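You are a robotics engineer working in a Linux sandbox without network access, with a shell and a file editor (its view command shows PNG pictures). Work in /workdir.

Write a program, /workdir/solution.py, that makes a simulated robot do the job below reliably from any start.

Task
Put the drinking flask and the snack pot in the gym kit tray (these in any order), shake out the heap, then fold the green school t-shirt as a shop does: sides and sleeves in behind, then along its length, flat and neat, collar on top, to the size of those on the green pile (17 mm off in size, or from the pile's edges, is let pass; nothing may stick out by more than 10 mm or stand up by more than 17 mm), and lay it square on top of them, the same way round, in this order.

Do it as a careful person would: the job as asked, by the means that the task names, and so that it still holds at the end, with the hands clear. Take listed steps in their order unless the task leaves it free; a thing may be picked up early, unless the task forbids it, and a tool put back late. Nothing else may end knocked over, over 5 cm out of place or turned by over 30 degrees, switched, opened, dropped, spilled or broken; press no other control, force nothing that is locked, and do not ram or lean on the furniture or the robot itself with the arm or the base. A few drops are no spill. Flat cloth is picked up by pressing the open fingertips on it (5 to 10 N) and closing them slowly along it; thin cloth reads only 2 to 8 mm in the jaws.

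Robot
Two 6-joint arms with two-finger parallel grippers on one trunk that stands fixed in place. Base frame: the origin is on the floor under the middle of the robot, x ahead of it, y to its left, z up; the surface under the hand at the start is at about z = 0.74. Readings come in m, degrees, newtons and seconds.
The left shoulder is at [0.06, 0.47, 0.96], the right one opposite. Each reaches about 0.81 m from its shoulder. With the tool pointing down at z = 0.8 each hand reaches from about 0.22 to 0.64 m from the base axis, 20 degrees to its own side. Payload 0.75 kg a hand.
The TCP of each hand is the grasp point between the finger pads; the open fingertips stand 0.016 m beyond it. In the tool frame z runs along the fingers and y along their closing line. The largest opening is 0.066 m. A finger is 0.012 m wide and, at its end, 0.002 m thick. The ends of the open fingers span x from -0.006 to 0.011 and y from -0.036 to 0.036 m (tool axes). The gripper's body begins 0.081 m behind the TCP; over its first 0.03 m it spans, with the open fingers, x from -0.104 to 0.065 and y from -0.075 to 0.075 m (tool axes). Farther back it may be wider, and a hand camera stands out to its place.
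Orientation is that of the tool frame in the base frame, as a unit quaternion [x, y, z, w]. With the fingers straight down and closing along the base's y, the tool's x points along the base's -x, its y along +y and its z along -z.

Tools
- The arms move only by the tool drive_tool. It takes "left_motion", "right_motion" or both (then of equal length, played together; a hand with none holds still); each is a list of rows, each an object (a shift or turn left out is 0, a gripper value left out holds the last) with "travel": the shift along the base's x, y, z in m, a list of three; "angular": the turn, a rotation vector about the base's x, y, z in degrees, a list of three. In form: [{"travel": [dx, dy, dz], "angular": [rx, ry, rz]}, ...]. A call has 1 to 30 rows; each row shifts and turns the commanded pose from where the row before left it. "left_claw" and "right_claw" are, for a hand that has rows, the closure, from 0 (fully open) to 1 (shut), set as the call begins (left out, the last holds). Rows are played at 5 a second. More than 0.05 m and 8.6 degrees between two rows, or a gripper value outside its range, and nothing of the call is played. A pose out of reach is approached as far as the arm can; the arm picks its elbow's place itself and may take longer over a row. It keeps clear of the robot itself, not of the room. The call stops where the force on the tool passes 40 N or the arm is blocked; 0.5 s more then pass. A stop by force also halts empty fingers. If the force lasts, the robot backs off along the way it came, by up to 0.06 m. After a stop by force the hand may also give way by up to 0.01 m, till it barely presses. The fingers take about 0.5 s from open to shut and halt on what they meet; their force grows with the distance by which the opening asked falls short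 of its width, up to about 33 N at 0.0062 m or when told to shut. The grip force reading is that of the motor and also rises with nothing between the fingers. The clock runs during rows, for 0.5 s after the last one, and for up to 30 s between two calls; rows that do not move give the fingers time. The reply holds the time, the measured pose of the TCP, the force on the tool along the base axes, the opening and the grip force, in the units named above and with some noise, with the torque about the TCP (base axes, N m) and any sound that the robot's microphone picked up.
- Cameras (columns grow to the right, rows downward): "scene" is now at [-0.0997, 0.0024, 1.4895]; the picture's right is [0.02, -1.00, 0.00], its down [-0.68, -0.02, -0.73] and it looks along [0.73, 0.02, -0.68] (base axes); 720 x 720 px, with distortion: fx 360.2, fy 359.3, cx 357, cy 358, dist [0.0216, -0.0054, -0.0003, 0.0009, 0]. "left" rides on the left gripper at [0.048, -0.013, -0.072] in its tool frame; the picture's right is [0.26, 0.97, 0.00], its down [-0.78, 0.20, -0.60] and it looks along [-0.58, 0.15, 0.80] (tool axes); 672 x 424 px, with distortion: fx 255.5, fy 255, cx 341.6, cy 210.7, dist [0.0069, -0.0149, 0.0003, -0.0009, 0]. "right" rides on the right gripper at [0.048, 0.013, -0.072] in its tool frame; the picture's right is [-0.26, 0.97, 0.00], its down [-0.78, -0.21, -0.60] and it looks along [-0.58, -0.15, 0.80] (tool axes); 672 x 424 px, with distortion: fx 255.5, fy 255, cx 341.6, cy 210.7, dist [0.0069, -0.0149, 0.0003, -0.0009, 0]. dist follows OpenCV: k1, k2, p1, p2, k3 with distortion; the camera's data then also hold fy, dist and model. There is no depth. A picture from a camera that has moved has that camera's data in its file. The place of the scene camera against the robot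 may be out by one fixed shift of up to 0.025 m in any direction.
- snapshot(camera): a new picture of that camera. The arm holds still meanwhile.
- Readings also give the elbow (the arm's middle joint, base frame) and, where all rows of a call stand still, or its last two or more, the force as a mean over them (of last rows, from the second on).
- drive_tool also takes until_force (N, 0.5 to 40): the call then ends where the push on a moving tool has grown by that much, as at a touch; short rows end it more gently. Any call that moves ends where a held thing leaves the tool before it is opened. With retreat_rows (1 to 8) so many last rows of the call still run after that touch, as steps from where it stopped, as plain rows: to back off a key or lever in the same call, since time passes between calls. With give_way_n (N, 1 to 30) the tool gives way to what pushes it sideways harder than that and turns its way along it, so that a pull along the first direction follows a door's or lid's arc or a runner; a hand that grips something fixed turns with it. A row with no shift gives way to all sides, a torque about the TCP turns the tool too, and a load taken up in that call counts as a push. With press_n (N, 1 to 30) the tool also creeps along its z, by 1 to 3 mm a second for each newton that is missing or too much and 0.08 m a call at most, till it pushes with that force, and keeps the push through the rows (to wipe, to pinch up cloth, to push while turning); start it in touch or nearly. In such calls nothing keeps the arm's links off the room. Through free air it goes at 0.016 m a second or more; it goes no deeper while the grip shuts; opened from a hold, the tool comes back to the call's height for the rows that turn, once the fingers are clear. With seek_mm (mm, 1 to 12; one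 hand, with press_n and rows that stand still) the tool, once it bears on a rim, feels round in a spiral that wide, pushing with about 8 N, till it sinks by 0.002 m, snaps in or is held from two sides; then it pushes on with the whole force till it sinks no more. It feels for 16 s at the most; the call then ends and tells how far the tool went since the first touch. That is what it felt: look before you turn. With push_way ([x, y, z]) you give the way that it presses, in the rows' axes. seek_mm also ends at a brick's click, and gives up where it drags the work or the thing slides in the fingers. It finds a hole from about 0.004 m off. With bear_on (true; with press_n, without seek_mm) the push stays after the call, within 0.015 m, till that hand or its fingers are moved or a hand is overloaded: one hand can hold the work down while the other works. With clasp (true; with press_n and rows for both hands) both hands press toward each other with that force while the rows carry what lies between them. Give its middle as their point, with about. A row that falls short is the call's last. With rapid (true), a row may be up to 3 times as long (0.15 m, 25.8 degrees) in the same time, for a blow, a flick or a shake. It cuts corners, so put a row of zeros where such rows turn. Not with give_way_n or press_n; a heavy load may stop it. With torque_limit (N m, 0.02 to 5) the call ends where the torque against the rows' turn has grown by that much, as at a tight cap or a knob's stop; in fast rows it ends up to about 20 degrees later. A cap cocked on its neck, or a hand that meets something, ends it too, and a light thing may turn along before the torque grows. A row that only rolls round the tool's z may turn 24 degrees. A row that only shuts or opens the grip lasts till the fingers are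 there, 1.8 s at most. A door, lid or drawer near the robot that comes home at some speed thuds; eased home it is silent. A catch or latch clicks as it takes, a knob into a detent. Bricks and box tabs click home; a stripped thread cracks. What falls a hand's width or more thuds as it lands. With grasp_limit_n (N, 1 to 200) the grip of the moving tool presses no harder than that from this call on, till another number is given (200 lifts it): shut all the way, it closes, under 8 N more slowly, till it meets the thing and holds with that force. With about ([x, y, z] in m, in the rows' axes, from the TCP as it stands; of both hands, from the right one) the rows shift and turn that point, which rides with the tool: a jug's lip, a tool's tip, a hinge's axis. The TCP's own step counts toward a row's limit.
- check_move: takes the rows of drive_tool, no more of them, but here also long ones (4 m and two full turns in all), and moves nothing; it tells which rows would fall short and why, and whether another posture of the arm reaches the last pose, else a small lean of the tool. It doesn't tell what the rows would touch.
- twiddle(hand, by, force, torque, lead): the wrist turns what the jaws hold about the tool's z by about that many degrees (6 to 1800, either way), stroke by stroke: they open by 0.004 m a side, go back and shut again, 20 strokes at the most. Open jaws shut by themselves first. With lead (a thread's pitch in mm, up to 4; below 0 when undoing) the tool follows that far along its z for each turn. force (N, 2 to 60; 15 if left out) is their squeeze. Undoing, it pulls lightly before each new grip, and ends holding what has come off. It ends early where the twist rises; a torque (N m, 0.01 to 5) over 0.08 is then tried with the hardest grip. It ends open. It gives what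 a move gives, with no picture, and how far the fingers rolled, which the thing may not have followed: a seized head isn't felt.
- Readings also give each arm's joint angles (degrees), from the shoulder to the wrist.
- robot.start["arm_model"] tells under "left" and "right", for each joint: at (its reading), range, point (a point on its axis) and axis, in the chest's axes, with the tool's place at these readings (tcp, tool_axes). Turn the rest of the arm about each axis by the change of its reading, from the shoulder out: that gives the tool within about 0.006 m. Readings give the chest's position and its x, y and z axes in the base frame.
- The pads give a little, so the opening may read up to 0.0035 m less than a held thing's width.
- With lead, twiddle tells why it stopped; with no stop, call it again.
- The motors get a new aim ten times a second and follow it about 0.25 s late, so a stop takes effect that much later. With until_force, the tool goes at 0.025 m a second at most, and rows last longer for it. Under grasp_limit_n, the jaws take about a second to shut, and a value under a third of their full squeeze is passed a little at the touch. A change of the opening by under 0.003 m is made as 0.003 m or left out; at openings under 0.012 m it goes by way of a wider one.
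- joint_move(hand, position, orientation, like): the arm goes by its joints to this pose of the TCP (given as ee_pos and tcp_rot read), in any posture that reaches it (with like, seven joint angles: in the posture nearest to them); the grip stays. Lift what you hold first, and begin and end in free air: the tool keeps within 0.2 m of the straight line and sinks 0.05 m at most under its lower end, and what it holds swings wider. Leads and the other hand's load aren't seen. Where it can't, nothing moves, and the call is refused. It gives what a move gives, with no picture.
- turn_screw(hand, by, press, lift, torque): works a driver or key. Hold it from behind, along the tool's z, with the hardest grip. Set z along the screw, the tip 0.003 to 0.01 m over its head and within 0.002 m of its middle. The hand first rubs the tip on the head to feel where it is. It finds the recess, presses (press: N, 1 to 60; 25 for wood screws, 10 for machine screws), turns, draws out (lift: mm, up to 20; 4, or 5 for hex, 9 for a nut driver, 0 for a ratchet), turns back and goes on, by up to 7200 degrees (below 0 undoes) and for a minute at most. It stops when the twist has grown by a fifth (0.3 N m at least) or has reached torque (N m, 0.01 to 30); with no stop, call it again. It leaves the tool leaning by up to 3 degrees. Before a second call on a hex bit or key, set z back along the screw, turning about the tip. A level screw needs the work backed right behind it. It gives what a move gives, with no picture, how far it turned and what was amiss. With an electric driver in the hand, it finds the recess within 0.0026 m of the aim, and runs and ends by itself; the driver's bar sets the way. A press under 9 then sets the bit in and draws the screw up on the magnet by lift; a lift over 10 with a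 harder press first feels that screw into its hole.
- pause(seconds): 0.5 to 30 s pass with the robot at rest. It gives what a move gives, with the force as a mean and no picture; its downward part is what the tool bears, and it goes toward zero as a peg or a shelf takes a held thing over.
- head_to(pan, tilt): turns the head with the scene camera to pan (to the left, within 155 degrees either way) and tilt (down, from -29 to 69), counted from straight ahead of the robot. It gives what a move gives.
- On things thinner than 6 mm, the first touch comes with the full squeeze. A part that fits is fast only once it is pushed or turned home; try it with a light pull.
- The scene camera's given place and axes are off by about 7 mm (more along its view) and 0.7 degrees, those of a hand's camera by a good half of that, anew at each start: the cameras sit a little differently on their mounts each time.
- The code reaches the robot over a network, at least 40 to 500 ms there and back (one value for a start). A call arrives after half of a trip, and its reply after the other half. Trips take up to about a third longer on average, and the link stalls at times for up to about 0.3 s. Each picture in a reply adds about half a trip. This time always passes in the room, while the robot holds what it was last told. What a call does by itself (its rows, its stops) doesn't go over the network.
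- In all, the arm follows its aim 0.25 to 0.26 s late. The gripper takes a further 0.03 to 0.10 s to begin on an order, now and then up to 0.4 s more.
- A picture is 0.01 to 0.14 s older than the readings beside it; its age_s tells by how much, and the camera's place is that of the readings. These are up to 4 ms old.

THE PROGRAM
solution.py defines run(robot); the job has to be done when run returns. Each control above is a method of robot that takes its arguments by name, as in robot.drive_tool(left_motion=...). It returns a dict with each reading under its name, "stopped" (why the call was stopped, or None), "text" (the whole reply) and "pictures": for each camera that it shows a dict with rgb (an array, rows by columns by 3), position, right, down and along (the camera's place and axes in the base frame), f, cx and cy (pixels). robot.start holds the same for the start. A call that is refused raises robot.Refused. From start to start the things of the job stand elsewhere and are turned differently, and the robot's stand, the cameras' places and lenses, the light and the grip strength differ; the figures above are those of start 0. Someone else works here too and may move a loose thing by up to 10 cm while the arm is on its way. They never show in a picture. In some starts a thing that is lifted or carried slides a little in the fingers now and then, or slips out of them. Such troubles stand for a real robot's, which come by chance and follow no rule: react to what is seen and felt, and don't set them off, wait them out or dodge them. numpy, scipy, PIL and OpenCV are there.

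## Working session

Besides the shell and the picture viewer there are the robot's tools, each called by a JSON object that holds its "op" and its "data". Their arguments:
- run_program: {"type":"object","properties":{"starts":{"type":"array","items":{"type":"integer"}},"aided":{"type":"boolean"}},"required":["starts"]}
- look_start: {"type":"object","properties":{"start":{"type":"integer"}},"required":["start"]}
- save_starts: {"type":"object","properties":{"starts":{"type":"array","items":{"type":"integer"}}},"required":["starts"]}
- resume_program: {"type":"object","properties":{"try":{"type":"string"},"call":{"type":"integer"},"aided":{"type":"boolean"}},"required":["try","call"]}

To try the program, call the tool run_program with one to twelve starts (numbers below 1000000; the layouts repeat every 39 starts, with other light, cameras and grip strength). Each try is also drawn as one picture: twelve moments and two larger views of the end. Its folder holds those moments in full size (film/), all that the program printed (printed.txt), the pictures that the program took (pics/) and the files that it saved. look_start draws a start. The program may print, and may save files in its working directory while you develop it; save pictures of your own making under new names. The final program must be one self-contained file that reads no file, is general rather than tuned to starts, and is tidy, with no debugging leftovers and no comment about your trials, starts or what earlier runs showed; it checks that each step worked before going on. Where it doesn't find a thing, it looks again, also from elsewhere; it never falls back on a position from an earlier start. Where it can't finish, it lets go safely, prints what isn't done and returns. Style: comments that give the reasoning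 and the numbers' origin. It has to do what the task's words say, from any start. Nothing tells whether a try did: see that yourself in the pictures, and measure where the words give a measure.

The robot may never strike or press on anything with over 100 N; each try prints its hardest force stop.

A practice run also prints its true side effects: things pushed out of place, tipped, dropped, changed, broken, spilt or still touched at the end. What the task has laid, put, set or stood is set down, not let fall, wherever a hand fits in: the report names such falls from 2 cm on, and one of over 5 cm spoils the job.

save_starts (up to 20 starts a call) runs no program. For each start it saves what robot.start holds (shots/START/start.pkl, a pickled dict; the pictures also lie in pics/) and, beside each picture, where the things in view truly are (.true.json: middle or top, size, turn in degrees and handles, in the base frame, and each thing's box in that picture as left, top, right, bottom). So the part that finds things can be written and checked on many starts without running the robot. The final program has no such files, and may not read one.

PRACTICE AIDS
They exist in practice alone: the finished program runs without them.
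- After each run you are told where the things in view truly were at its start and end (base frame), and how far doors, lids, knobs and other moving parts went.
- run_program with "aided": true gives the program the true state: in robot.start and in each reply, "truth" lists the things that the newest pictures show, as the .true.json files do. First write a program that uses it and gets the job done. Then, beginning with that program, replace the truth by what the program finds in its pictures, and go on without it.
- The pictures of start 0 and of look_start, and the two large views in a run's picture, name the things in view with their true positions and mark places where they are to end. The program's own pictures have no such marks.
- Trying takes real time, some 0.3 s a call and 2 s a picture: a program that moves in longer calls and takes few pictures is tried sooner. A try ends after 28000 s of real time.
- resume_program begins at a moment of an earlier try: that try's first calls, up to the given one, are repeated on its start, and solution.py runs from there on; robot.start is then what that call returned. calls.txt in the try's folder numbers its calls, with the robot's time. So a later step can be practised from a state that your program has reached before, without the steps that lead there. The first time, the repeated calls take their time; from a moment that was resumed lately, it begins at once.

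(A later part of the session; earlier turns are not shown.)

```bash
cd /workdir/dev; cat cloth.py bench.py
```

```text
# ----------------------------------------------------------------------------------------------
# Seeing the shirt
# ----------------------------------------------------------------------------------------------
CELL = 0.002
PLAN = np.stack(np.meshgrid(np.arange(0.19, 0.93, CELL), np.arange(-0.46, 0.52, CELL), indexing="ij"), -1)


def from_plan(cells):
    return PLAN[0, 0] + np.asarray(cells, float) * CELL


def to_plan(points):
    return (np.asarray(points, float) - PLAN[0, 0]) / CELL


def resampled(ring, step):
    """Evenly spaced points round a closed outline."""
    ring = np.vstack([ring, ring[:1]])
    run = np.r_[0, np.cumsum(np.linalg.norm(np.diff(ring, axis=0), axis=1))]
    return np.stack([np.interp(np.arange(0, run[-1], step), run, part) for part in ring.T], -1)


# The flat shirt, measured in the head's picture: (up from the hem, to the left of the middle line).
# Hem corner, armpit, the sleeve's two corners, shoulder and the neck's point.
HALF = np.array([(0, 0.154), (0.24, 0.158), (0.232, 0.198), (0.322, 0.255), (0.376, 0.147), (0.42, 0.051)])
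SHIRT_LONG = HALF[-1, 0]
EDGE = resampled(np.vstack([HALF, (0.40, 0), HALF[::-1] * (1, -1)]), 0.004)
# The corners that it is handled by, each with a point 3 cm in along the corner's bisector.
CORNERS = {(name, side): np.array([tip, tip + 0.03 * way(inwards)]) * (1, side) for side in (1, -1)
           for name, tip, inwards in (("hem", HALF[0], -45), ("sleeve", HALF[3], -105))}


def printed(green, rgb):
    """The yellow sun and the white letters: holes in the green that hold far more red than it does."""
    cloth = green > 0.5
    red = rgb[..., 0].astype(float)
    return ndimage.binary_fill_holes(cloth) & ~cloth & (red > min(2 * np.median(np.r_[red[cloth], 0]) + 20, 235))


class Cloth:
    """The shirt as the head sees it, drawn from straight above as if it were `height` thick."""

    def __init__(self, view, balance, pile, height, on_pile=False):
        """The pile is blanked out; with `on_pile`, all but the pile and 10 cm around it."""
        ground, margin = np.dstack([PLAN, np.full(PLAN.shape[:2], TABLE + height)]), 0.2 if on_pile else 0.02
        hull = cv2.convexHull(view.pixel(placed(box(PILE_LONG + margin, PILE_WIDE + margin, 0, PILE_TALL), pile)).astype(np.int32))
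        green = likeness(view, balance, *GREEN)
        green *= cv2.fillConvexPoly(np.zeros_like(green), hull, 1) == on_pile
        self.view, green = view, view.sample(green, ground)
        self.mask = ndimage.binary_fill_holes(largest_part(green > 0.5))
        self.area = self.mask.sum() * CELL ** 2
        if self.area < 0.008:
            raise Trouble("the shirt is not to be seen")
        self.points = PLAN[self.mask]
        self.outside = (ndimage.distance_transform_edt(~self.mask) - ndimage.distance_transform_edt(self.mask)) * CELL
        self.middle = self.points.mean(0)
        self.print = PLAN[printed(green, view.sample(view.rgb, ground)) & self.mask]
        outline = max(cv2.findContours(self.mask.astype(np.uint8), cv2.RETR_EXTERNAL, cv2.CHAIN_APPROX_NONE)[0], key=len)
        self.outline = resampled(ndimage.gaussian_filter1d(from_plan(outline[:, 0, ::-1]), 1.5, axis=0, mode="wrap"), CELL)

    def inwards(self, point, radius=0.04):
        """From a point of the outline into the cloth."""
        return unit(self.points[np.linalg.norm(self.points - point, axis=1) < radius].mean(0) - point)

    def corners(self, radius=0.04):
        """The outline's points where the cloth fills under 140 degrees of a circle round them."""
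        disc = cv2.getStructuringElement(cv2.MORPH_ELLIPSE, (2 * round(radius / CELL) + 1,) * 2).astype(np.float32)
        filled = cv2.filter2D(self.mask.astype(np.float32), -1, disc / disc.sum())
        angles = 360 * ndimage.map_coordinates(filled, to_plan(self.outline).T, order=1)
        sharpest = (angles == ndimage.minimum_filter1d(angles, 31, mode="wrap")) & (angles < 140)
        return self.outline[sharpest], angles[sharpest]

    def tips(self, point):
        """The outline's points that lie farther from `point` than their neighbours, farthest first."""
        far = np.linalg.norm(self.outline - point, axis=1)
        peaks = np.flatnonzero(far == ndimage.maximum_filter1d(far, 41, mode="wrap"))
        return self.outline[peaks[np.argsort(-far[peaks])]]

    def corner_near(self, tip, inner):
        """The outline's corner that is expected at `tip`, pointing away from `inner`; or None."""
        near = self.outline[np.linalg.norm(self.outline - tip, axis=1) < 0.035]
        return near[np.argmax(near @ (tip - inner))] if len(near) else None

    def pose_from_grips(self, left, right):
        """Laid down from two grips, the shirt lies doubled along the line between them. The pair of
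        points on its edge that best explains the outline tells which part lies where. Returns
        the pose of the part that reaches farthest towards the robot, and the mean misfit."""
        span, across = np.linalg.norm(left - right), unit(left - right)
        bins = np.arange(0.07, span - 0.04, 0.01)

        def free_edge(points, start, line):
            edge = np.zeros(len(bins) + 1)
            np.maximum.at(edge, np.digitize((points - start) @ line, bins), np.abs(beside(points, start, line)))
            return edge[1:-1]

        def misfit(pair):
            line = unit(pair[0] - pair[1])
            gaps = free_edge(EDGE, pair.mean(0) - line * span / 2, line) - seen
            # The crease may have rolled by some 2 cm either way.
            return np.minimum(np.abs(gaps - np.clip(np.median(gaps), -0.02, 0.03)), 0.03).mean()

        seen = free_edge(self.points, right, across)
        grips = np.array([point + unit((0.22, 0) - point) * 0.018 for point in EDGE[::2]])
        pairs = [np.array([first, second]) for first in grips[grips[:, 1] >= 0] for second in grips
                 if -0.025 < np.linalg.norm(first - second) - min(span, 0.48) < 0.05]
        pair = min(pairs, key=misfit)
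        error, depths = misfit(pair), beside(EDGE, pair[1], unit(pair[0] - pair[1]))
        if depths.max() > -depths.min():
            pair = pair * (1, -1)
        yaw = bearing(across) - bearing(pair[0] - pair[1])
        pose = np.r_[(left + right) / 2 - turned(pair.mean(0), yaw), yaw]
        return self.fit(pose, EDGE[beside(on_shirt(pose, EDGE), right, across) < -0.06]), error

    def gaps(self, points):
        """How far these points lie outside the cloth."""
        return ndimage.map_coordinates(self.outside, to_plan(points).T, order=1, mode="nearest")

    def fit(self, pose, edge=EDGE):
        """The pose near this one that lays these points of the flat shirt's edge on the outline."""
        for scale in (0.02, 0.005):
            pose = pose + optimize.least_squares(lambda step: self.gaps(on_shirt(pose + step, edge)), np.zeros(3),
                                                 loss="cauchy", f_scale=scale, x_scale=(0.01, 0.01, 3)).x
        return pose

    def nearest(self, point):
        return self.outline[np.argmin(np.linalg.norm(self.outline - point, axis=1))]

    def sides(self, pose, stations):
        """How far the cloth reaches to the right and left of the pose's line, at each station along it."""
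        along, aside = in_shirt(pose, self.points).T
        bands = [aside[np.abs(along - station) < 0.012] for station in stations]
        return np.array([(band.min(), band.max()) if len(band) else (0, 0) for band in bands]) + (-CELL / 2, CELL / 2)

    def rear(self, pose):
        """Where along the pose's line the cloth begins. A corner that stands up seems to lie farther off,
        so the middle one of five measures counts."""
        along, aside = in_shirt(pose, self.points).T
        return np.median([np.min(along[np.abs(aside - band) < 0.01], initial=along.mean())
                          for band in np.linspace(-0.06, 0.06, 5)]) - CELL / 2

    def oblong(self, yaw):
        """The shirt with its sides folded in, its collar roughly towards `yaw`: the pose of the middle of
        its straight end, its length, and its widths from that end to the collar."""
        pose = np.r_[self.middle, yaw]
        for _ in range(3):
            first, last = self.rear(pose), np.percentile(in_shirt(pose, self.points)[:, 0], 99.9)
            stations = np.linspace(first + 0.04, last - 0.04, 7)
            sides = self.sides(pose, stations)
            slope, aside = np.polyfit(stations - first, sides.mean(1), 1)
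            pose = np.r_[on_shirt(pose, (first, aside)), pose[2] + math.degrees(slope)]
        return pose, last - first, sides[:, 1] - sides[:, 0]

    def bulge(self, pose, length):
        """By how much anything sticks out of the straight line along either side, short of the shoulders."""
        stations = np.linspace(0.03, length - 0.035, 12)
        sides = self.sides(pose, stations) * (-1, 1)
        return np.max((sides - np.c_[stations, np.ones(12)] @ np.polyfit(stations, sides, 1))[:-2])


def beside(points, start, line):
    """How far the points lie to the right of this line."""
    return (points - start) @ (line[1], -line[0])


def on_shirt(pose, points):
    """Where points of the flat shirt lie; its pose is the middle of the hem and the collar's bearing."""
    return pose[:2] + np.asarray(points) @ np.array([way(pose[2]), way(pose[2] + 90)])


def in_shirt(pose, points):
    return (np.asarray(points)[..., :2] - pose[:2]) @ np.array([way(pose[2]), way(pose[2] + 90)]).T


def from_other_end(pose, length):
    return np.r_[on_shirt(pose, (length, 0)), wrap(pose[2] + 180)]


def see_shirt(bench, height=0.005):
    return Cloth(bench.look(), bench.balance, bench.pile, height)


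def see_sun(view, balance, near, height):
    """The middle of the sun on the chest, within 4 cm of `near`; or None. Strong light bleaches its yellow,
    so it is known as a disc, 52 mm across, that holds more red than the cloth beside and beyond it."""
    def patch(reach):
        ahead, aside = np.arange(-0.024 - reach, 0.0365 + reach, 0.001), np.arange(-0.036 - reach, 0.0365 + reach, 0.001)
        return np.stack(np.meshgrid(ahead, aside, indexing="ij"), -1)

    disc, around = ramp(-np.linalg.norm(patch(0), axis=2), -0.028, -0.024), patch(0.04) + near
    ground = np.dstack([around, np.full(around.shape[:2], TABLE + height)])
    red = view.sample(view.rgb, ground)[..., 0].astype(np.float32)
    cloth = view.sample(likeness(view, balance, *GREEN), ground) > 0.5
    if not cloth.any():
        return None
    # A dark gripper in the way must count neither as sun nor as cloth.
    red[~cloth] = np.maximum(red[~cloth], (np.median(red[cloth]) + np.percentile(red, 99)) / 2)
    fits = cv2.matchTemplate(red, disc.astype(np.float32), cv2.TM_CCOEFF_NORMED)
    log('  sun', round(float(fits.max()), 2))  #dbg
    if fits.max() < 0.65:       # in full view it fits by 0.9, half hidden by 0.75
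        return None
    return near - 0.04 + np.array(np.unravel_index(fits.argmax(), fits.shape)) * 0.001


def see_pile(bench, height):
    """The top of the pile, if it is so high, and the pose of its print: the sun's middle, and the
    bearing square to the letters. That tells of the top shirt alone, where the outline mixes them all."""
    top = Cloth(bench.look(), bench.balance, bench.pile, height, on_pile=True)
    sun = None
    if len(top.print) > 400:        # of 1450 cells
        sun = see_sun(top.view, bench.balance, top.print.mean(0) + way(bench.pile[2]) * 0.033, height)
    if sun is None:
        raise Trouble("no print shows on top of the pile")
    letters = top.print[np.linalg.norm(top.print - sun, axis=1) > 0.032]
    if len(letters) < 200:
        raise Trouble("the letters on top of the pile are hidden")
    return top, np.r_[sun, wrap(bearing(np.linalg.eigh(np.cov(letters.T))[1][:, 0]), 180)]


# ----------------------------------------------------------------------------------------------
# The robot at its table
# ----------------------------------------------------------------------------------------------
PARK = {"left": at((0.33, 0.40), 0.22), "right": at((0.33, -0.42), 0.22)}   # hides nothing from the head
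BOARD_SIDE = ((0.52, -0.28), 0.28)      # where the right hand can work: middle and radius
PILE_SIDE = ((0.38, -0.31), 0.15)       # its near part, away from the heap of the same green
FOUND = 0.35                            # least outline fit; things in full view reach 0.5 to 0.9


def closure(opening):
    return 1 - min(opening / 0.066, 1)


class Bench(Arms):
    """The arms together with the head camera, which is calibrated on their own fingertips."""

    def __init__(self, robot):
        super().__init__(robot)
        self.fix, self.balance = np.zeros(6), np.ones(3)       # the head camera's error and colour cast
        self.mount, self.hand_balance = 0.0, np.ones(3)         # the same for the right hand's camera
        self.pile = self.pile_home = None       # its pose now, and before the robot has pushed it

    def look(self):
        return View(self.picture("scene"), self.fix)

    def lag(self, hand):
        """How far the soft arm rests from its command."""
        return self.tip(hand) - self.aim[hand][0]

    def go(self, paths, **options):
        """A move that has to arrive."""
        stop = self.move(paths, **options)
        if stop:
            raise Trouble(f"a move was stopped: {stop}")

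    def spot(self, hand):
        return self.tip(hand)[:2]

    def span(self):
        return np.linalg.norm(self.spot("left") - self.spot("right"))

    def press(self, hands, force, rows, **options):
        """Feels down for what is below. The command creeps on under the tips, by 1 mm for 1.2 N."""
        stop = self.move({hand: [(None, None)] for hand in hands}, rows=[rows],
                         press_n=force, push_way=[0, 0, -1], **options)
        for hand in hands:
            self.aim[hand] = (np.r_[self.aim[hand][0][:2], self.tip(hand)[2] - force / 1200], self.aim[hand][1])
        return stop

    def grip(self, hands, opening, rows=4):
        """The rows move by a hair: in still ones the robot waits up to 5 s on fingers that creep."""
        return self.move({hand: [(self.aim[hand][0] - UP * 0.0011 * (1 - row % 2), None) for row in range(rows)]
                          for hand in hands}, claw=closure(opening))

    def park(self, hands=HANDS):
        """Straight up off whatever is below, then aside. The way point between them makes a wrist that
        is wound up by half a turn or more go back the way it came."""
        paths = {}
        for hand in hands:
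            tip, turn = self.aim[hand]
            above, (_, _, roll, _, spin) = at(tip, max(tip[2] - TABLE, 0.14)), posture(hand, tip, turn)
            unwound = turn * Rotation.from_euler("z", -(roll + spin) / 2, degrees=True)
            paths[hand] = [(above, None), ((above + PARK[hand]) / 2, blend(unwound, tool(), 0.25)), (PARK[hand], tool())]
        self.go(paths, claw=0)

    def calibrate(self):
        """The head camera's data are out by up to 5 cm on the table. The fingertips, held just over
        its bare parts, near and far, tie the picture to the arms."""
        self.reply = self.robot.head_to(pan=0, tilt=45)
        stations = [{"left": (0.29, 0.37), "right": (0.28, -0.10)}, {"left": (0.56, 0.38), "right": (0.47, -0.12)}]
        facing = tool(0, -15)       # leant towards the head, the fingers are seen at full length
        shots = []
        for aside in (0, 0.02, -0.02):
            for station in stations:
                self.go({hand: [(at(self.aim[hand][0], max(self.aim[hand][0][2] - TABLE, 0.15)), None),
                                (at(np.add(xy, (-abs(aside), aside)), 0.15), facing),
                                (at(np.add(xy, (-abs(aside), aside)), 0.02), None)]
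                         for hand, xy in station.items()}, claw=0)
                picture = self.picture("scene")
                shots += [(hand, View(picture), self.tip(hand), self.turn(hand), self.opening(hand)) for hand in HANDS]
            sightings = see_fingertips(shots)
            if len(sightings) >= 4:
                fix, offset, misses = fit_camera(picture, sightings)
                if np.sum(misses < 2) >= 4:
                    self.fix, self.offset, self.balance = fix, offset, table_grey(View(picture, fix))
                    close = self.hand_view()
                    self.hand_balance = table_grey(close)
                    self.mount = finger_gap_offset(close, self.tip("right"), self.turn("right"))
                    for hand in HANDS:
                        self.aim[hand] = (self.aim[hand][0] + offset[hand], self.aim[hand][1])
                    return
        raise Trouble("the head camera does not find the fingertips")

    def hand_view(self):
        """From the right hand. Its camera sits up to a centimetre off its given place."""
        return View(self.picture("right"), np.r_[self.offset["right"] - self.turn("right").apply((0, self.mount, 0)), 0, 0, 0])

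    def find(self, name, view=None, near=BOARD_SIDE, least=FOUND):
        """The pose of a solid thing. What the head misses, hidden or washed out by the light, the right
        hand's camera looks for too. Then the arms move, and both look again."""
        for station in (at((0.50, -0.28), 0.17), PARK["right"], at((0.46, -0.15), 0.2), None):
            view = view or self.look()
            pose, fit = locate(view, self.balance, name, *near)
            if fit > (FOUND if bleached(self.balance) else least):
                return pose
            close = self.hand_view()
            pose, fit = locate(close, self.hand_balance, name, *near)
            if fit > FOUND:
                # That camera's aim is out by some degrees; the tray, seen by both, tells how much.
                (here, first), (there, second) = (locate(*camera, "tray", *BOARD_SIDE)
                                                  for camera in ((view, self.balance), (close, self.hand_balance)))
                agreed = min(first, second) > FOUND and np.linalg.norm(here[:2] - there[:2]) < 0.04
                return pose + (here - there) * agreed
            if station is not None:
                self.go({hand: [(self.aim[hand][0] + UP * 0.05, None), end]
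                         for hand, end in zip(HANDS, ((PARK["left"], tool()), (station, tool(0, 10))))})
            view, near = None, BOARD_SIDE
        raise Trouble(f"the {name} is not to be seen")

    def see_from_hand(self, colour, around):
        """Where the right hand's camera sees the middle of this colour, near the point `around` and on
        its level; None if it doesn't. The patch's hull counts, as a highlight leaves a hole in it."""
        view = self.hand_view()
        ground = (np.asarray(around) + np.c_[square(0.06, 0.002), np.zeros(61 * 61)]).reshape(61, 61, 3)
        patch = largest_part(view.sample(likeness(view, self.hand_balance, *colour), ground) > 0.3)
        if patch.sum() < 60:
            return None
        hull = cv2.moments(cv2.convexHull(np.float32(ground[patch, :2] * 1000)))
        return np.array([hull["m10"], hull["m01"]]) / hull["m00"] / 1000
```

```bash
cd /workdir/dev; cat things.py stow.py; cat /tmp/t/ed.py; ls /workdir/runs | tail -30
```

```text
# ----------------------------------------------------------------------------------------------
# Finding the solid things
# ----------------------------------------------------------------------------------------------
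TABLE_X, TABLE_Y = (0.215, 0.90), (-0.42, 0.52)         # where the middle of a thing can lie
BOARD = 0.006                                           # the board that all but the heap stand on
POT_LONG, POT_WIDE, POT_TALL = 0.064, 0.050, 0.033
FLASK_WIDE, FLASK_TALL, FLASK_BLUE = 0.043, 0.103, 0.068   # blue up to its white cap
TRAY_LONG, TRAY_WIDE, TRAY_TALL, TRAY_FLOOR = 0.150, 0.130, 0.030, 0.004
PILE_LONG, PILE_WIDE, PILE_TALL = 0.214, 0.176, 0.042
PILE_TOP = BOARD + PILE_TALL


def ramp(values, low, high):
    return np.clip((values - low) / (high - low), 0, 1)


def largest_part(mask):
    parts = ndimage.label(ndimage.binary_closing(mask, iterations=2))[0]
    return parts == 1 + np.argmax(np.bincount(parts.ravel(), minlength=2)[1:])


def colours(view, balance):
    """Hue (degrees), saturation and brightness, after the table's grey has been made neutral."""
    rgb = cv2.GaussianBlur(view.rgb.astype(np.float32), (0, 0), 0.6) * np.float32(balance.mean() / balance)
    return np.moveaxis(cv2.cvtColor(rgb + 3, cv2.COLOR_RGB2HSV), -1, 0)


def table_grey(view):
    """The median colour of the pale, bare table."""
    x, y = np.meshgrid(np.linspace(0.25, 0.85, 40), np.linspace(-0.12, 0.48, 40))
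    rgb = view.sample(view.rgb, np.stack([x, y, np.full_like(x, TABLE)], -1)).reshape(-1, 3).astype(float)
    bare = rgb.min(1) > np.maximum(0.7 * rgb.max(1), 50)
    return np.median(rgb[bare] if bare.any() else rgb, axis=0)


def bleached(balance):
    """Whether the light is so strong that the table comes out plain white."""
    return balance.min() > 250


def likeness(view, balance, hues, least_saturation, least_chroma):
    """From 0 to 1, how well each pixel fits this colour."""
    hue, saturation, brightness = colours(view, balance)
    hue = hue - 10 * ramp(brightness, 220, 255)     # overexposed, the warm colours turn yellower,
    saturation = saturation * (1 + 1.5 * ramp(brightness, 250, 257) * bleached(balance))    # and all pale
    off = np.abs(wrap(hue - sum(hues) / 2)) - (hues[1] - hues[0]) / 2
    return (ramp(-off, -4, 4) * ramp(saturation, least_saturation - 0.08, least_saturation + 0.08)
            * ramp(saturation * brightness, least_chroma * 0.8, least_chroma * 1.2)).astype(np.float32)


# Hues, least saturation and least chroma, each about halfway between the thing and the board.
BLUE, ORANGE, YELLOW = ((198, 250), 0.42, 15), ((-5, 25), 0.25, 66), ((28, 70), 0.25, 70)
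GREEN = ((105, 186), 0.25, 3)       # overexposed, it turns cyan


def box(long, wide, low, high, radius=0.0):
    return np.array([[*(np.sign(way(angle)) * (long / 2 - radius, wide / 2 - radius) + way(angle) * radius), z]
                     for angle in range(15, 360, 30) for z in (low, high)])


def placed(shape, pose):
    """The points of a shape at the pose (x, y, yaw in degrees), standing on the board."""
    return Rotation.from_euler("z", pose[2], degrees=True).apply(shape) + at(pose, BOARD)


ROUND = np.array([way(angle) * FLASK_WIDE / 2 for angle in range(0, 360, 20)])
SHAPES = {
    "pot": (ORANGE, box(POT_LONG, POT_WIDE, POT_TALL - 0.006, POT_TALL)),
    "flask": (BLUE, np.array([[*rim, z] for rim in ROUND for z in (0, FLASK_BLUE)])),
    "tray": (YELLOW, box(TRAY_LONG, TRAY_WIDE, 0, TRAY_TALL, 0.015)),
    "pile": (GREEN, np.array([[x, y * side, z] for side in (1, -1) for z in (0.012, PILE_TALL - 0.002)
                              for x, y in ((0.102, 0.05), (0.085, 0.088), (-0.092, 0.084), (-0.105, 0.04))])),
}


def outline_fit(view, like, shape, pose, margin):
    """The colour's step across the shape's outline, `margin` pixels to either side, from 0 to 1."""
    hull = cv2.convexHull(view.pixel(placed(shape, pose)).astype(np.float32))[:, 0].astype(float)
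    edges = np.roll(hull, -1, 0) - hull
    lengths = np.linalg.norm(edges, axis=1) + 1e-9
    normals = np.c_[edges[:, 1], -edges[:, 0]] / lengths[:, None]
    spots = hull[:, None] + edges[:, None] * ((np.arange(16) + 0.5) / 16)[:, None]
    offsets = np.array([-1, -0.5, 0.5, 1])
    points = spots + normals[:, None] * offsets[:, None, None, None] * margin
    seen = ndimage.map_coordinates(like, [points[..., 1], points[..., 0]], order=1).mean(2)
    return -np.sign(offsets) @ seen @ lengths / lengths.sum() / 2


def locate(view, balance, name, near, within):
    """The best pose (x, y, yaw) of the named thing around `near`, and how well it fits."""
    colour, shape = SHAPES[name]
    like = likeness(view, balance, *colour)
    cell = 0.004
    x, y = np.meshgrid(np.arange(*TABLE_X, cell), np.arange(*TABLE_Y, cell), indexing="ij")
    plan = view.sample(like, np.stack([x, y, np.full_like(x, TABLE + BOARD + shape[:, 2].mean())], -1))
    # Patches of the thing's size that are full of its colour, with little of it around.
    size = max(int(np.ptp(shape[:, 1]) / cell), 3)
    fill = ndimage.uniform_filter(plan, size) - 0.5 * ndimage.uniform_filter(plan, 2 * size)
    fill[np.hypot(x - near[0], y - near[1]) > within] = -1
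    peaks = np.argwhere(fill == ndimage.maximum_filter(fill, size // 2))
    spots = [(x[i, j], y[i, j]) for i, j in sorted(peaks, key=lambda peak: -fill[tuple(peak)])[:3]]
    per_metre = view.focal[0] / np.linalg.norm(at(spots[0], 0) - view.place)
    yaws = (0,) if name == "flask" else range(-75, 91, 15)
    poses = [np.array([spot[0] + ahead, spot[1], yaw])
             for spot in spots for yaw in yaws for ahead in (-0.012, 0, 0.012)]
    for margin in (0.012, 0.004):
        def misfit(pose):
            # Past the table's edge, the wooden floor would pass for orange.
            return -outline_fit(view, like, shape, pose, margin * per_metre) * (pose[1] > TABLE_Y[0])
        fits = [optimize.minimize(misfit, pose, method="Nelder-Mead", options={
            "initial_simplex": np.vstack([pose, pose + np.diag([margin / 2, margin / 2, 4])]),
            "xatol": 0.05, "fatol": 3e-4, "maxfev": 120}) for pose in sorted(poses, key=misfit)[:4]]
        poses = [fit.x for fit in fits]
    best = min(fits, key=lambda fit: fit.fun)
    return np.array([*best.x[:2], wrap(best.x[2], 180)]), -best.fun


# ----------------------------------------------------------------------------------------------
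# The flask and the pot go in the tray
# ----------------------------------------------------------------------------------------------
# For each thing: its width in the jaws, the height of the grip, the height of its colour's top, how far
# it can slide down in the fingers and still be held, and its place in the tray (ahead, left). So
# staggered, the two leave room for the open fingers and neither hides the other from the head. The
# flask is held above its middle, where it hangs upright even if it turns between the pads.
STOWED = {"pot": (POT_WIDE, 0.024, POT_TALL, 0.022, (-0.028, -0.013)),
          "flask": (FLASK_WIDE, 0.071, FLASK_BLUE, 0.048, (0.039, 0.029))}
STOW_LEAN = 22          # lifts the far side of the gripper's body over the flask
OVER_ALL = 0.15         # fingertips this high clear the flask and hide nothing below from the head
RISING_LAG = 0.017      # a rising arm comes to rest about this much below its command
GLIMPSED = 0.15         # least outline fit of a thing that is tipped or half hidden


def turned(offset, yaw):
    return offset[0] * way(yaw) + offset[1] * way(yaw + 90)


def in_tray(pose, tray):
    ahead, left = turned(pose[:2] - tray[:2], -tray[2])
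    return abs(ahead) < TRAY_LONG / 2 and abs(left) < TRAY_WIDE / 2


def stow(bench, hand="right"):
    """Ends only when both are seen in the tray, with the hand away."""
    for attempt in range(8):
        bench.park()
        view = bench.look()
        tray = bench.find("tray", view)
        poses = {name: bench.find(name, view, least=GLIMPSED) for name in STOWED}
        left_out = [name for name in STOWED if not in_tray(poses[name], tray)]
        if not left_out:
            return
        for name in left_out:
            taken = take(bench, hand, name, poses[name])
            if taken:
                set_down(bench, hand, name, *taken)
            back = bench.tip(hand) - bench.turn(hand).apply(UP) * 0.08
            bench.go({hand: [(back, None), (at(back, OVER_ALL + RISING_LAG), None)]}, claw=None if taken else 0)
            if not taken:
                break
    raise Trouble("the flask and the pot are not both in the tray")


def take(bench, hand, name, pose):
    """Grips the thing and returns its pose and the tray's, or None. Someone may move them meanwhile, so
    the head looks again when the hand is above the thing, and the hand's camera just before the grip."""
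    width, grip_height, top, _, _ = STOWED[name]
    doubted = False
    for attempt in range(5):
        yaw = outwards(hand, pose) if name == "flask" else pose[2]
        turn = within_reach(hand, at(pose, 0.06), tool(yaw, STOW_LEAN))
        if turn is None:
            raise Trouble(f"the {name} is out of reach")
        along, across = turn.apply(UP), turn.apply((0, 1, 0))
        tip = at(pose, BOARD + grip_height) + along * TCP_TO_TIP
        above = tip + along * (TABLE + OVER_ALL - tip[2]) / along[2]
        bench.go({hand: [(above, turn)]}, claw=0)
        view = bench.look()
        before, pose, tray = pose, bench.find(name, view, least=GLIMPSED), bench.find("tray", view)
        if (np.linalg.norm(pose[:2] - before[:2]) > 0.012 or not np.allclose(bench.aim[hand][0], above)
                or name == "pot" and abs(wrap(pose[2] - yaw, 180)) > 10):
            continue
        close = tip + along * (TABLE + BOARD + top + 0.018 - tip[2]) / along[2] + np.r_[pose[:2] - before[:2], 0]
        if bench.move({hand: [(close - bench.lag(hand) * (1, 1, 0), None)]}, speed=0.15):
            return None
        seen = bench.see_from_hand(SHAPES[name][0], at(pose, BOARD + top - 0.005))
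        if seen is None:
            return None
        apart = turned(seen - pose[:2], -yaw)
        log('APART', name, np.round(apart, 4))  #dbg
        if doubted or np.all(np.abs(apart) < (0.02, 0.015)):
            break
        doubted = True
    else:
        return None
    # The fingers pass the thing by 8 mm a side. Across them both cameras are good to 4 mm; along them
    # the hand's is out by up to 10 mm.
    pose = np.r_[seen - turned(np.clip(apart * (1, 0.5), (-0.01, -0.004), (0.01, 0.004)), yaw), pose[2]]
    tip[:2] += pose[:2] - before[:2]
    aside = across * ((tip - bench.tip(hand)) @ across)
    stop = bench.move({hand: [(bench.aim[hand][0] + aside, None), (tip - bench.lag(hand) * (1, 1, 0), None)]}, speed=0.08)
    off = bench.tip(hand) - tip
    if stop or off[2] > 0.012 or abs(off @ across) > 0.008:       # a finger has landed on it
        return None
    bench.grip([hand], 0, rows=6)
    return (pose, tray) if abs(bench.opening(hand) - width) < 0.007 else None


def set_down(bench, hand, name, pose, tray):
    """Carries the held thing over the wall, high enough even if it slides, and stands it in its place."""
    width, _, top, slide, place = STOWED[name]
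    gripped, turn, lift = bench.tip(hand), bench.aim[hand][1], TRAY_TALL + slide + 0.005

    def lost(path, speed=0.12):
        """After any other stop it is still held, and has to be set down before the fingers open."""
        return bench.move({hand: path}, speed=speed) and bench.opening(hand) < width - 0.02

    if lost([(gripped + UP * (lift + RISING_LAG), None)]):
        return
    high = gripped[2] + lift - bench.lag(hand)[2]
    for attempt in range(3):
        if name == "pot":
            turn = Rotation.from_euler("z", tray[2] - yaw_of(turn), degrees=True) * turn
        spot = tray[:2] + turned(place, tray[2]) + gripped[:2] - pose[:2]
        if lost([(np.r_[bench.aim[hand][0][:2], high], None), (np.r_[spot, high], turn)]):
            return
        # The hand hides much of the tray now, so only a clear sight of it elsewhere counts.
        seen, fit = locate(bench.look(), bench.balance, "tray", tray, 0.13)
        if fit < FOUND or np.linalg.norm(seen[:2] - tray[:2]) < 0.012:
            break
        tray = seen
    # How low it hangs is not known, so it goes down by feel from where it could first touch.
    if lost([(np.r_[spot, gripped[2] + TRAY_FLOOR + slide], None)], 0.08):
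        return
    for attempt in range(5):
        before = bench.tip(hand)[2]
        bench.press([hand], 3, rows=8)
        if before - bench.tip(hand)[2] < 0.004 or bench.tip(hand)[2] < gripped[2] + TRAY_FLOOR + 0.002:
            break
    bench.grip([hand], width + 0.013)
def sub(f,a,b,n=1):
    f='/workdir/dev/'+f; s=open(f).read(); assert s.count(a)>=1,(f,a); open(f,'w').write(s.replace(a,b) if n==0 else s.replace(a,b,n))
def between(f,a,b,new):
    f='/workdir/dev/'+f; s=open(f).read(); i=s.index(a); j=s.index(b,i) if b else len(s); open(f,'w').write(s[:i]+new+s[j:])
051_start64
051_start7
051_start9
052_start30
052_start31
052_start32
052_start34
052_start36
052_start38
052_start41
052_start45
052_start47
052_start48
052_start58
052_start64
053_start64
054_start64
055_start64
056_start24
056_start30
056_start32
056_start34
056_start36
056_start47
056_start49
056_start50
056_start52
056_start54
056_start58
056_start64
```

```bash
cd /tmp/t; cat fl3.py; python3 fl3.py 2>&1 | tail -70; nproc
```

```text
import re,glob,sys
for d in sorted(sum((glob.glob('/workdir/runs/'+r+'_*') for r in '051,052,056'.split(',')),[])):
    L=open(d+'/log.txt').read().split('\n')
    idx=[i for i,l in enumerate(L) if l.startswith('FLAT')]
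    for a,b in zip(idx,idx[1:]):
        if not(L[a].startswith('FLAT False') and L[b].startswith('FLAT True')) or any(l.startswith('TROUBLE') for l in L[a:b]): continue
        pa=eval(re.search(r'\[[^\]]*\]',L[a]).group(0)); H='R' if pa[2]>0 else 'L'
        get=lambda l:re.search(r' %s \[([^\]]*)\] e=\[([^\]]*)\] l=(\d+) F=\[([^\]]*)\] w=([\d.-]+)'%H,l)
        seg=L[a:b]; pr=[get(l) for l in seg if '] press ' in l and get(l)][-1]; g=[get(l) for l in seg[:[i for i,l in enumerate(seg) if '] lift' in l][0]] if '] grip ' in l and get(l)][-1]; lf=[get(l) for l in seg if '] lift ' in l][0]
        print('%.1f'%float(g.group(5)),'lift',lf.group(5),d[-11:],H,'astray',L[b].split('astray')[1].split()[0],'press',pr.group(1),'l',pr.group(3),'F',pr.group(4),'w',pr.group(5),'| grip',g.group(1),'F',g.group(4))
3.7 lift 3.6 051_start16 R astray 0.06 press  0.475 -0.095  0.742 l 1 F -10  -9   9 w 39.8 | grip  0.478 -0.094  0.741 F 6 6 8
4.6 lift 4.2 051_start23 R astray 0.02 press  0.493 -0.075  0.743 l 1 F -15 -14  10 w 40.1 | grip  0.494 -0.074  0.743 F 2 2 8
4.7 lift 4.4 051_start24 R astray 0.11 press  0.488 -0.095  0.744 l 1 F -9 -8 10 w 39.5 | grip  0.489 -0.093  0.744 F -12  -9   8
3.2 lift 3.1 051_start25 R astray 0.24 press  0.475 -0.092  0.742 l 1 F -11 -10  12 w 39.2 | grip  0.477 -0.092  0.741 F -1  0  9
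3.7 lift 3.5 051_start26 R astray 0.11 press  0.51  -0.105  0.744 l 1 F -15 -11  11 w 40.0 | grip  0.511 -0.103  0.744 F -6 -4  9
3.5 lift 3.3 051_start26 L astray 0.22 press 0.535 0.246 0.742 l 2 F -10   5  10 w 39.8 | grip 0.537 0.245 0.742 F -5  2 10
3.7 lift 3.7 051_start27 R astray 0.14 press  0.492 -0.09   0.743 l 1 F -1  0 11 w 40.0 | grip  0.493 -0.09   0.743 F -2 -2 10
4.3 lift 4.3 051_start28 R astray 0.15 press  0.474 -0.091  0.741 l 1 F -10  -8   9 w 40.0 | grip  0.476 -0.09   0.741 F -4 -4  8
3.7 lift 3.7 051_start29 R astray 0.14 press  0.491 -0.104  0.742 l 1 F -8 -6 11 w 40.3 | grip  0.494 -0.104  0.742 F  1 -1  9
4.2 lift 4.2 051_start40 R astray 0.16 press  0.505 -0.091  0.743 l 0 F -12 -10  11 w 39.5 | grip  0.508 -0.089  0.743 F -6 -5 10
4.0 lift 3.3 /051_start7 L astray 0.0 press 0.551 0.215 0.743 l 1 F -6  3 10 w 39.3 | grip 0.551 0.215 0.743 F -10   4  10
4.0 lift 3.6 /051_start7 L astray 0.02 press 0.554 0.222 0.742 l 1 F -1  0 11 w 40.3 | grip 0.556 0.221 0.742 F -7  2 10
2.9 lift 2.6 /051_start9 L astray 0.16 press 0.557 0.228 0.743 l 2 F -12   4  10 w 39.7 | grip 0.56  0.228 0.742 F -1  2  9
3.2 lift 2.9 052_start30 R astray 0.16 press  0.442 -0.067  0.744 l 1 F -8 -8 10 w 40.3 | grip  0.444 -0.065  0.744 F -9 -9  8
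4.1 lift 4.1 052_start31 R astray 0.07 press  0.498 -0.091  0.743 l 1 F -12 -11   9 w 40.0 | grip  0.5   -0.091  0.743 F -13 -12   8
2.9 lift 2.7 052_start32 L astray 0.49 press 0.563 0.217 0.743 l 1 F -3  2 11 w 39.6 | grip 0.564 0.217 0.743 F -7  3  9
2.1 lift 2.1 052_start36 R astray 0.35 press  0.474 -0.097  0.742 l 2 F -10  -9  10 w 40.0 | grip  0.474 -0.097  0.741 F  2 -2  8
3.2 lift 3.2 052_start36 R astray 0.13 press  0.462 -0.077  0.741 l 1 F -9 -8 11 w 39.8 | grip  0.464 -0.077  0.741 F -11 -10   8
3.1 lift 2.8 052_start38 R astray 0.2 press  0.495 -0.103  0.743 l 1 F -11  -8  10 w 39.8 | grip  0.496 -0.103  0.742 F -7 -5  9
4.4 lift 3.8 052_start41 R astray 0.06 press  0.495 -0.101  0.743 l 1 F -4 -2 10 w 39.9 | grip  0.498 -0.1    0.742 F  4  5 11
3.4 lift 3.4 052_start45 R astray 0.14 press  0.497 -0.085  0.744 l 1 F -13 -12  10 w 40.2 | grip  0.499 -0.083  0.744 F -12 -11   8
4.0 lift 3.8 052_start47 L astray 0.03 press 0.538 0.227 0.742 l 2 F -12   7  10 w 39.8 | grip 0.54  0.226 0.742 F -2  2  8
3.7 lift 3.7 052_start48 L astray 0.04 press 0.557 0.228 0.743 l 2 F -10   4   9 w 40.0 | grip 0.56  0.226 0.743 F -1  2  8
3.4 lift 3.1 052_start58 R astray 0.15 press  0.476 -0.079  0.736 l 1 F -11 -11   9 w 40.0 | grip  0.478 -0.079  0.735 F -1 -1  7
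3.4 lift 3.4 052_start64 R astray 0.1 press  0.481 -0.096  0.742 l 1 F -10  -9   9 w 39.9 | grip  0.484 -0.095  0.741 F 1 0 6
2.9 lift 2.9 056_start24 R astray 0.27 press  0.482 -0.105  0.743 l 1 F -8 -7  9 w 39.5 | grip  0.483 -0.103  0.743 F -3 -3  7
3.8 lift 3.8 056_start30 R astray 0.04 press  0.49  -0.089  0.744 l 1 F -7 -7 10 w 40.0 | grip  0.492 -0.088  0.744 F -11  -9   9
3.4 lift 3.2 056_start32 L astray 0.21 press 0.552 0.225 0.744 l 2 F -8  5 11 w 39.4 | grip 0.553 0.225 0.743 F -6  2  8
3.5 lift 3.5 056_start34 R astray 0.01 press  0.506 -0.098  0.742 l 1 F -6 -6 11 w 40.2 | grip  0.507 -0.095  0.742 F -3 -2 10
2.5 lift 2.5 056_start36 R astray 0.29 press  0.47  -0.099  0.742 l 1 F -7 -7  9 w 39.3 | grip  0.472 -0.098  0.741 F -10  -9   9
2.5 lift 2.5 056_start36 L astray 0.47 press 0.529 0.229 0.743 l 2 F -10   6  10 w 39.3 | grip 0.53  0.229 0.743 F -7  4  8
3.8 lift 3.8 056_start47 L astray 0.11 press 0.519 0.24  0.742 l 2 F -8  4  9 w 39.7 | grip 0.521 0.239 0.742 F -4  2  8
3.4 lift 3.4 056_start49 R astray 0.12 press  0.486 -0.092  0.742 l 1 F -10  -8  10 w 39.4 | grip  0.489 -0.092  0.742 F -10  -9   8
3.4 lift 3.4 056_start50 L astray 0.07 press 0.526 0.235 0.743 l 1 F -11   6  10 w 40.3 | grip 0.528 0.235 0.743 F -12   6   8
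3.3 lift 2.7 056_start52 L astray 0.39 press 0.55  0.226 0.743 l 2 F -12   6  10 w 39.9 | grip 0.552 0.225 0.742 F -7  4  8
3.9 lift 3.6 056_start52 L astray 0.05 press 0.511 0.25  0.743 l 2 F -10   6  12 w 39.9 | grip 0.513 0.249 0.742 F -6  5  9
2.9 lift 2.6 056_start54 L astray 0.16 press 0.553 0.218 0.743 l 2 F -8  4  8 w 39.6 | grip 0.555 0.218 0.742 F -10   6   7
2.5 lift 2.5 056_start58 R astray 0.38 press  0.481 -0.076  0.736 l 1 F -10 -10  10 w 40.3 | grip  0.483 -0.076  0.734 F 6 6 6
2.5 lift 2.2 056_start58 R astray 0.37 press  0.452 -0.111  0.736 l 1 F -7 -7 10 w 40.0 | grip  0.453 -0.109  0.735 F -3 -4  7
4.3 lift 4.2 056_start64 R astray 0.05 press  0.478 -0.088  0.742 l 1 F -3 -3 10 w 39.8 | grip  0.48  -0.087  0.741 F  0 -2  9
2
```

```bash
cd /workdir/runs; for s in 24 36 58; do echo == $s; grep -n 'FLAT\|edge\|TROUBLE\|MISSED\|SIDE2\|NEXT\|AGAIN\|STRIP' 056_start$s/log.txt | cut -c1-200; done
```

```text
== 24
89:NEXT left shoulder [0.313 0.059]
104:FLAT False [0.405, -0.117, 90.855] astray 0.05 crease [0.149 0.131 0.13  0.129 0.128 0.133 0.132] print 1394
105:  edge -0.005
106:  edge -0.007
124:FLAT True [0.341, -0.097, 90.803] astray 0.27 crease [0.074 0.073 0.077 0.078 0.079 0.082 0.081] print 0
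125:SIDE2 [ 0.034 -0.144]
126:SIDE2 [ 0.31  -0.244]
136:STRIP [ 0.371 -0.093 92.376] 0.414 [0.197 0.222 0.2   0.18  0.184 0.181 0.177]
137:TROUBLE the sides are not folded in neatly
202:AGAIN
228:NEXT right shoulder [0.339 0.045]
247:FLAT False [0.444, 0.261, -95.06] astray 0.39 crease [0.116 0.11  0.117 0.121 0.125 0.133 0.137] print 1102
248:  edge -0.04
249:TROUBLE the shirt does not lie flat
== 36
78:NEXT left shoulder [0.317 0.087]
93:FLAT True [0.437, -0.109, 96.496] astray 0.07 crease [0.167 0.164 0.159 0.154 0.145 0.142 0.137] print 0
94:  edge -0.003
95:  edge 0.005
109:FLAT False [0.393, -0.106, 91.607] astray 0.12 crease [0.136 0.132 0.129 0.123 0.12  0.118 0.117] print 1108
110:  edge -0.011
111:  edge -0.011
125:FLAT True [0.323, -0.091, 86.056] astray 0.29 crease [0.061 0.064 0.07  0.076 0.078 0.082 0.087] print 0
126:SIDE2 [ 0.033 -0.165]
127:SIDE2 [ 0.309 -0.242]
137:STRIP [ 0.348 -0.097 87.86 ] 0.421 [0.168 0.199 0.193 0.193 0.194 0.194 0.196]
138:TROUBLE the sides are not folded in neatly
177:AGAIN
202:AGAIN
235:NEXT left hem [0.322 0.189]
250:NEXT right shoulder [0.367 0.069]
273:FLAT True [0.477, 0.246, -102.25] astray 0.15 crease [0.144 0.156 0.157 0.156 0.152 0.149 0.145] print 0
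274:  edge -0.009
275:  edge 0.014
289:FLAT False [0.456, 0.256, -102.629] astray 0.17 crease [0.141 0.138 0.134 0.126 0.121 0.117 0.114] print 1391
290:  edge -0.008
291:  edge -0.01
305:FLAT True [0.41, 0.283, -102.765] astray 0.47 crease [0.088 0.089 0.087 0.082 0.076 0.07  0.071] print 0
306:  edge 0.021
307:TROUBLE the shirt does not lie flat
== 58
69:MISSED ['right']
85:NEXT left shoulder [0.322 0.07 ]
100:FLAT True [0.424, -0.122, 94.585] astray 0.02 crease [0.162 0.153 0.148 0.148 0.14  0.141 0.138] print 0
101:  edge -0.005
102:  edge 0.007
116:FLAT False [0.406, -0.096, 94.365] astray 0.11 crease [0.142 0.137 0.129 0.125 0.123 0.119 0.116] print 1312
117:  edge -0.002
118:  edge -0.014
132:FLAT True [0.303, -0.095, 84.084] astray 0.38 crease [0.046 0.05  0.058 0.063 0.065 0.071 0.076] print 0
133:  edge 0.021
134:  edge 0.007
139:MISSED ['right']
155:FLAT False [0.375, -0.115, 89.008] astray 0.13 crease [0.108 0.105 0.092 0.097 0.104 0.111 0.116] print 1208
156:  edge -0.009
157:  edge -0.009
171:FLAT True [0.296, -0.093, 83.899] astray 0.37 crease [0.045 0.051 0.057 0.059 0.065 0.068 0.076] print 0
172:TROUBLE the first side does not fold
194:MISSED ['right']
210:AGAIN
236:AGAIN
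262:AGAIN
288:AGAIN
305:MISSED ['right']
333:AGAIN
359:AGAIN
384:NEXT left hem [0.291 0.238]
390:TROUBLE the shirt does not fall open
```

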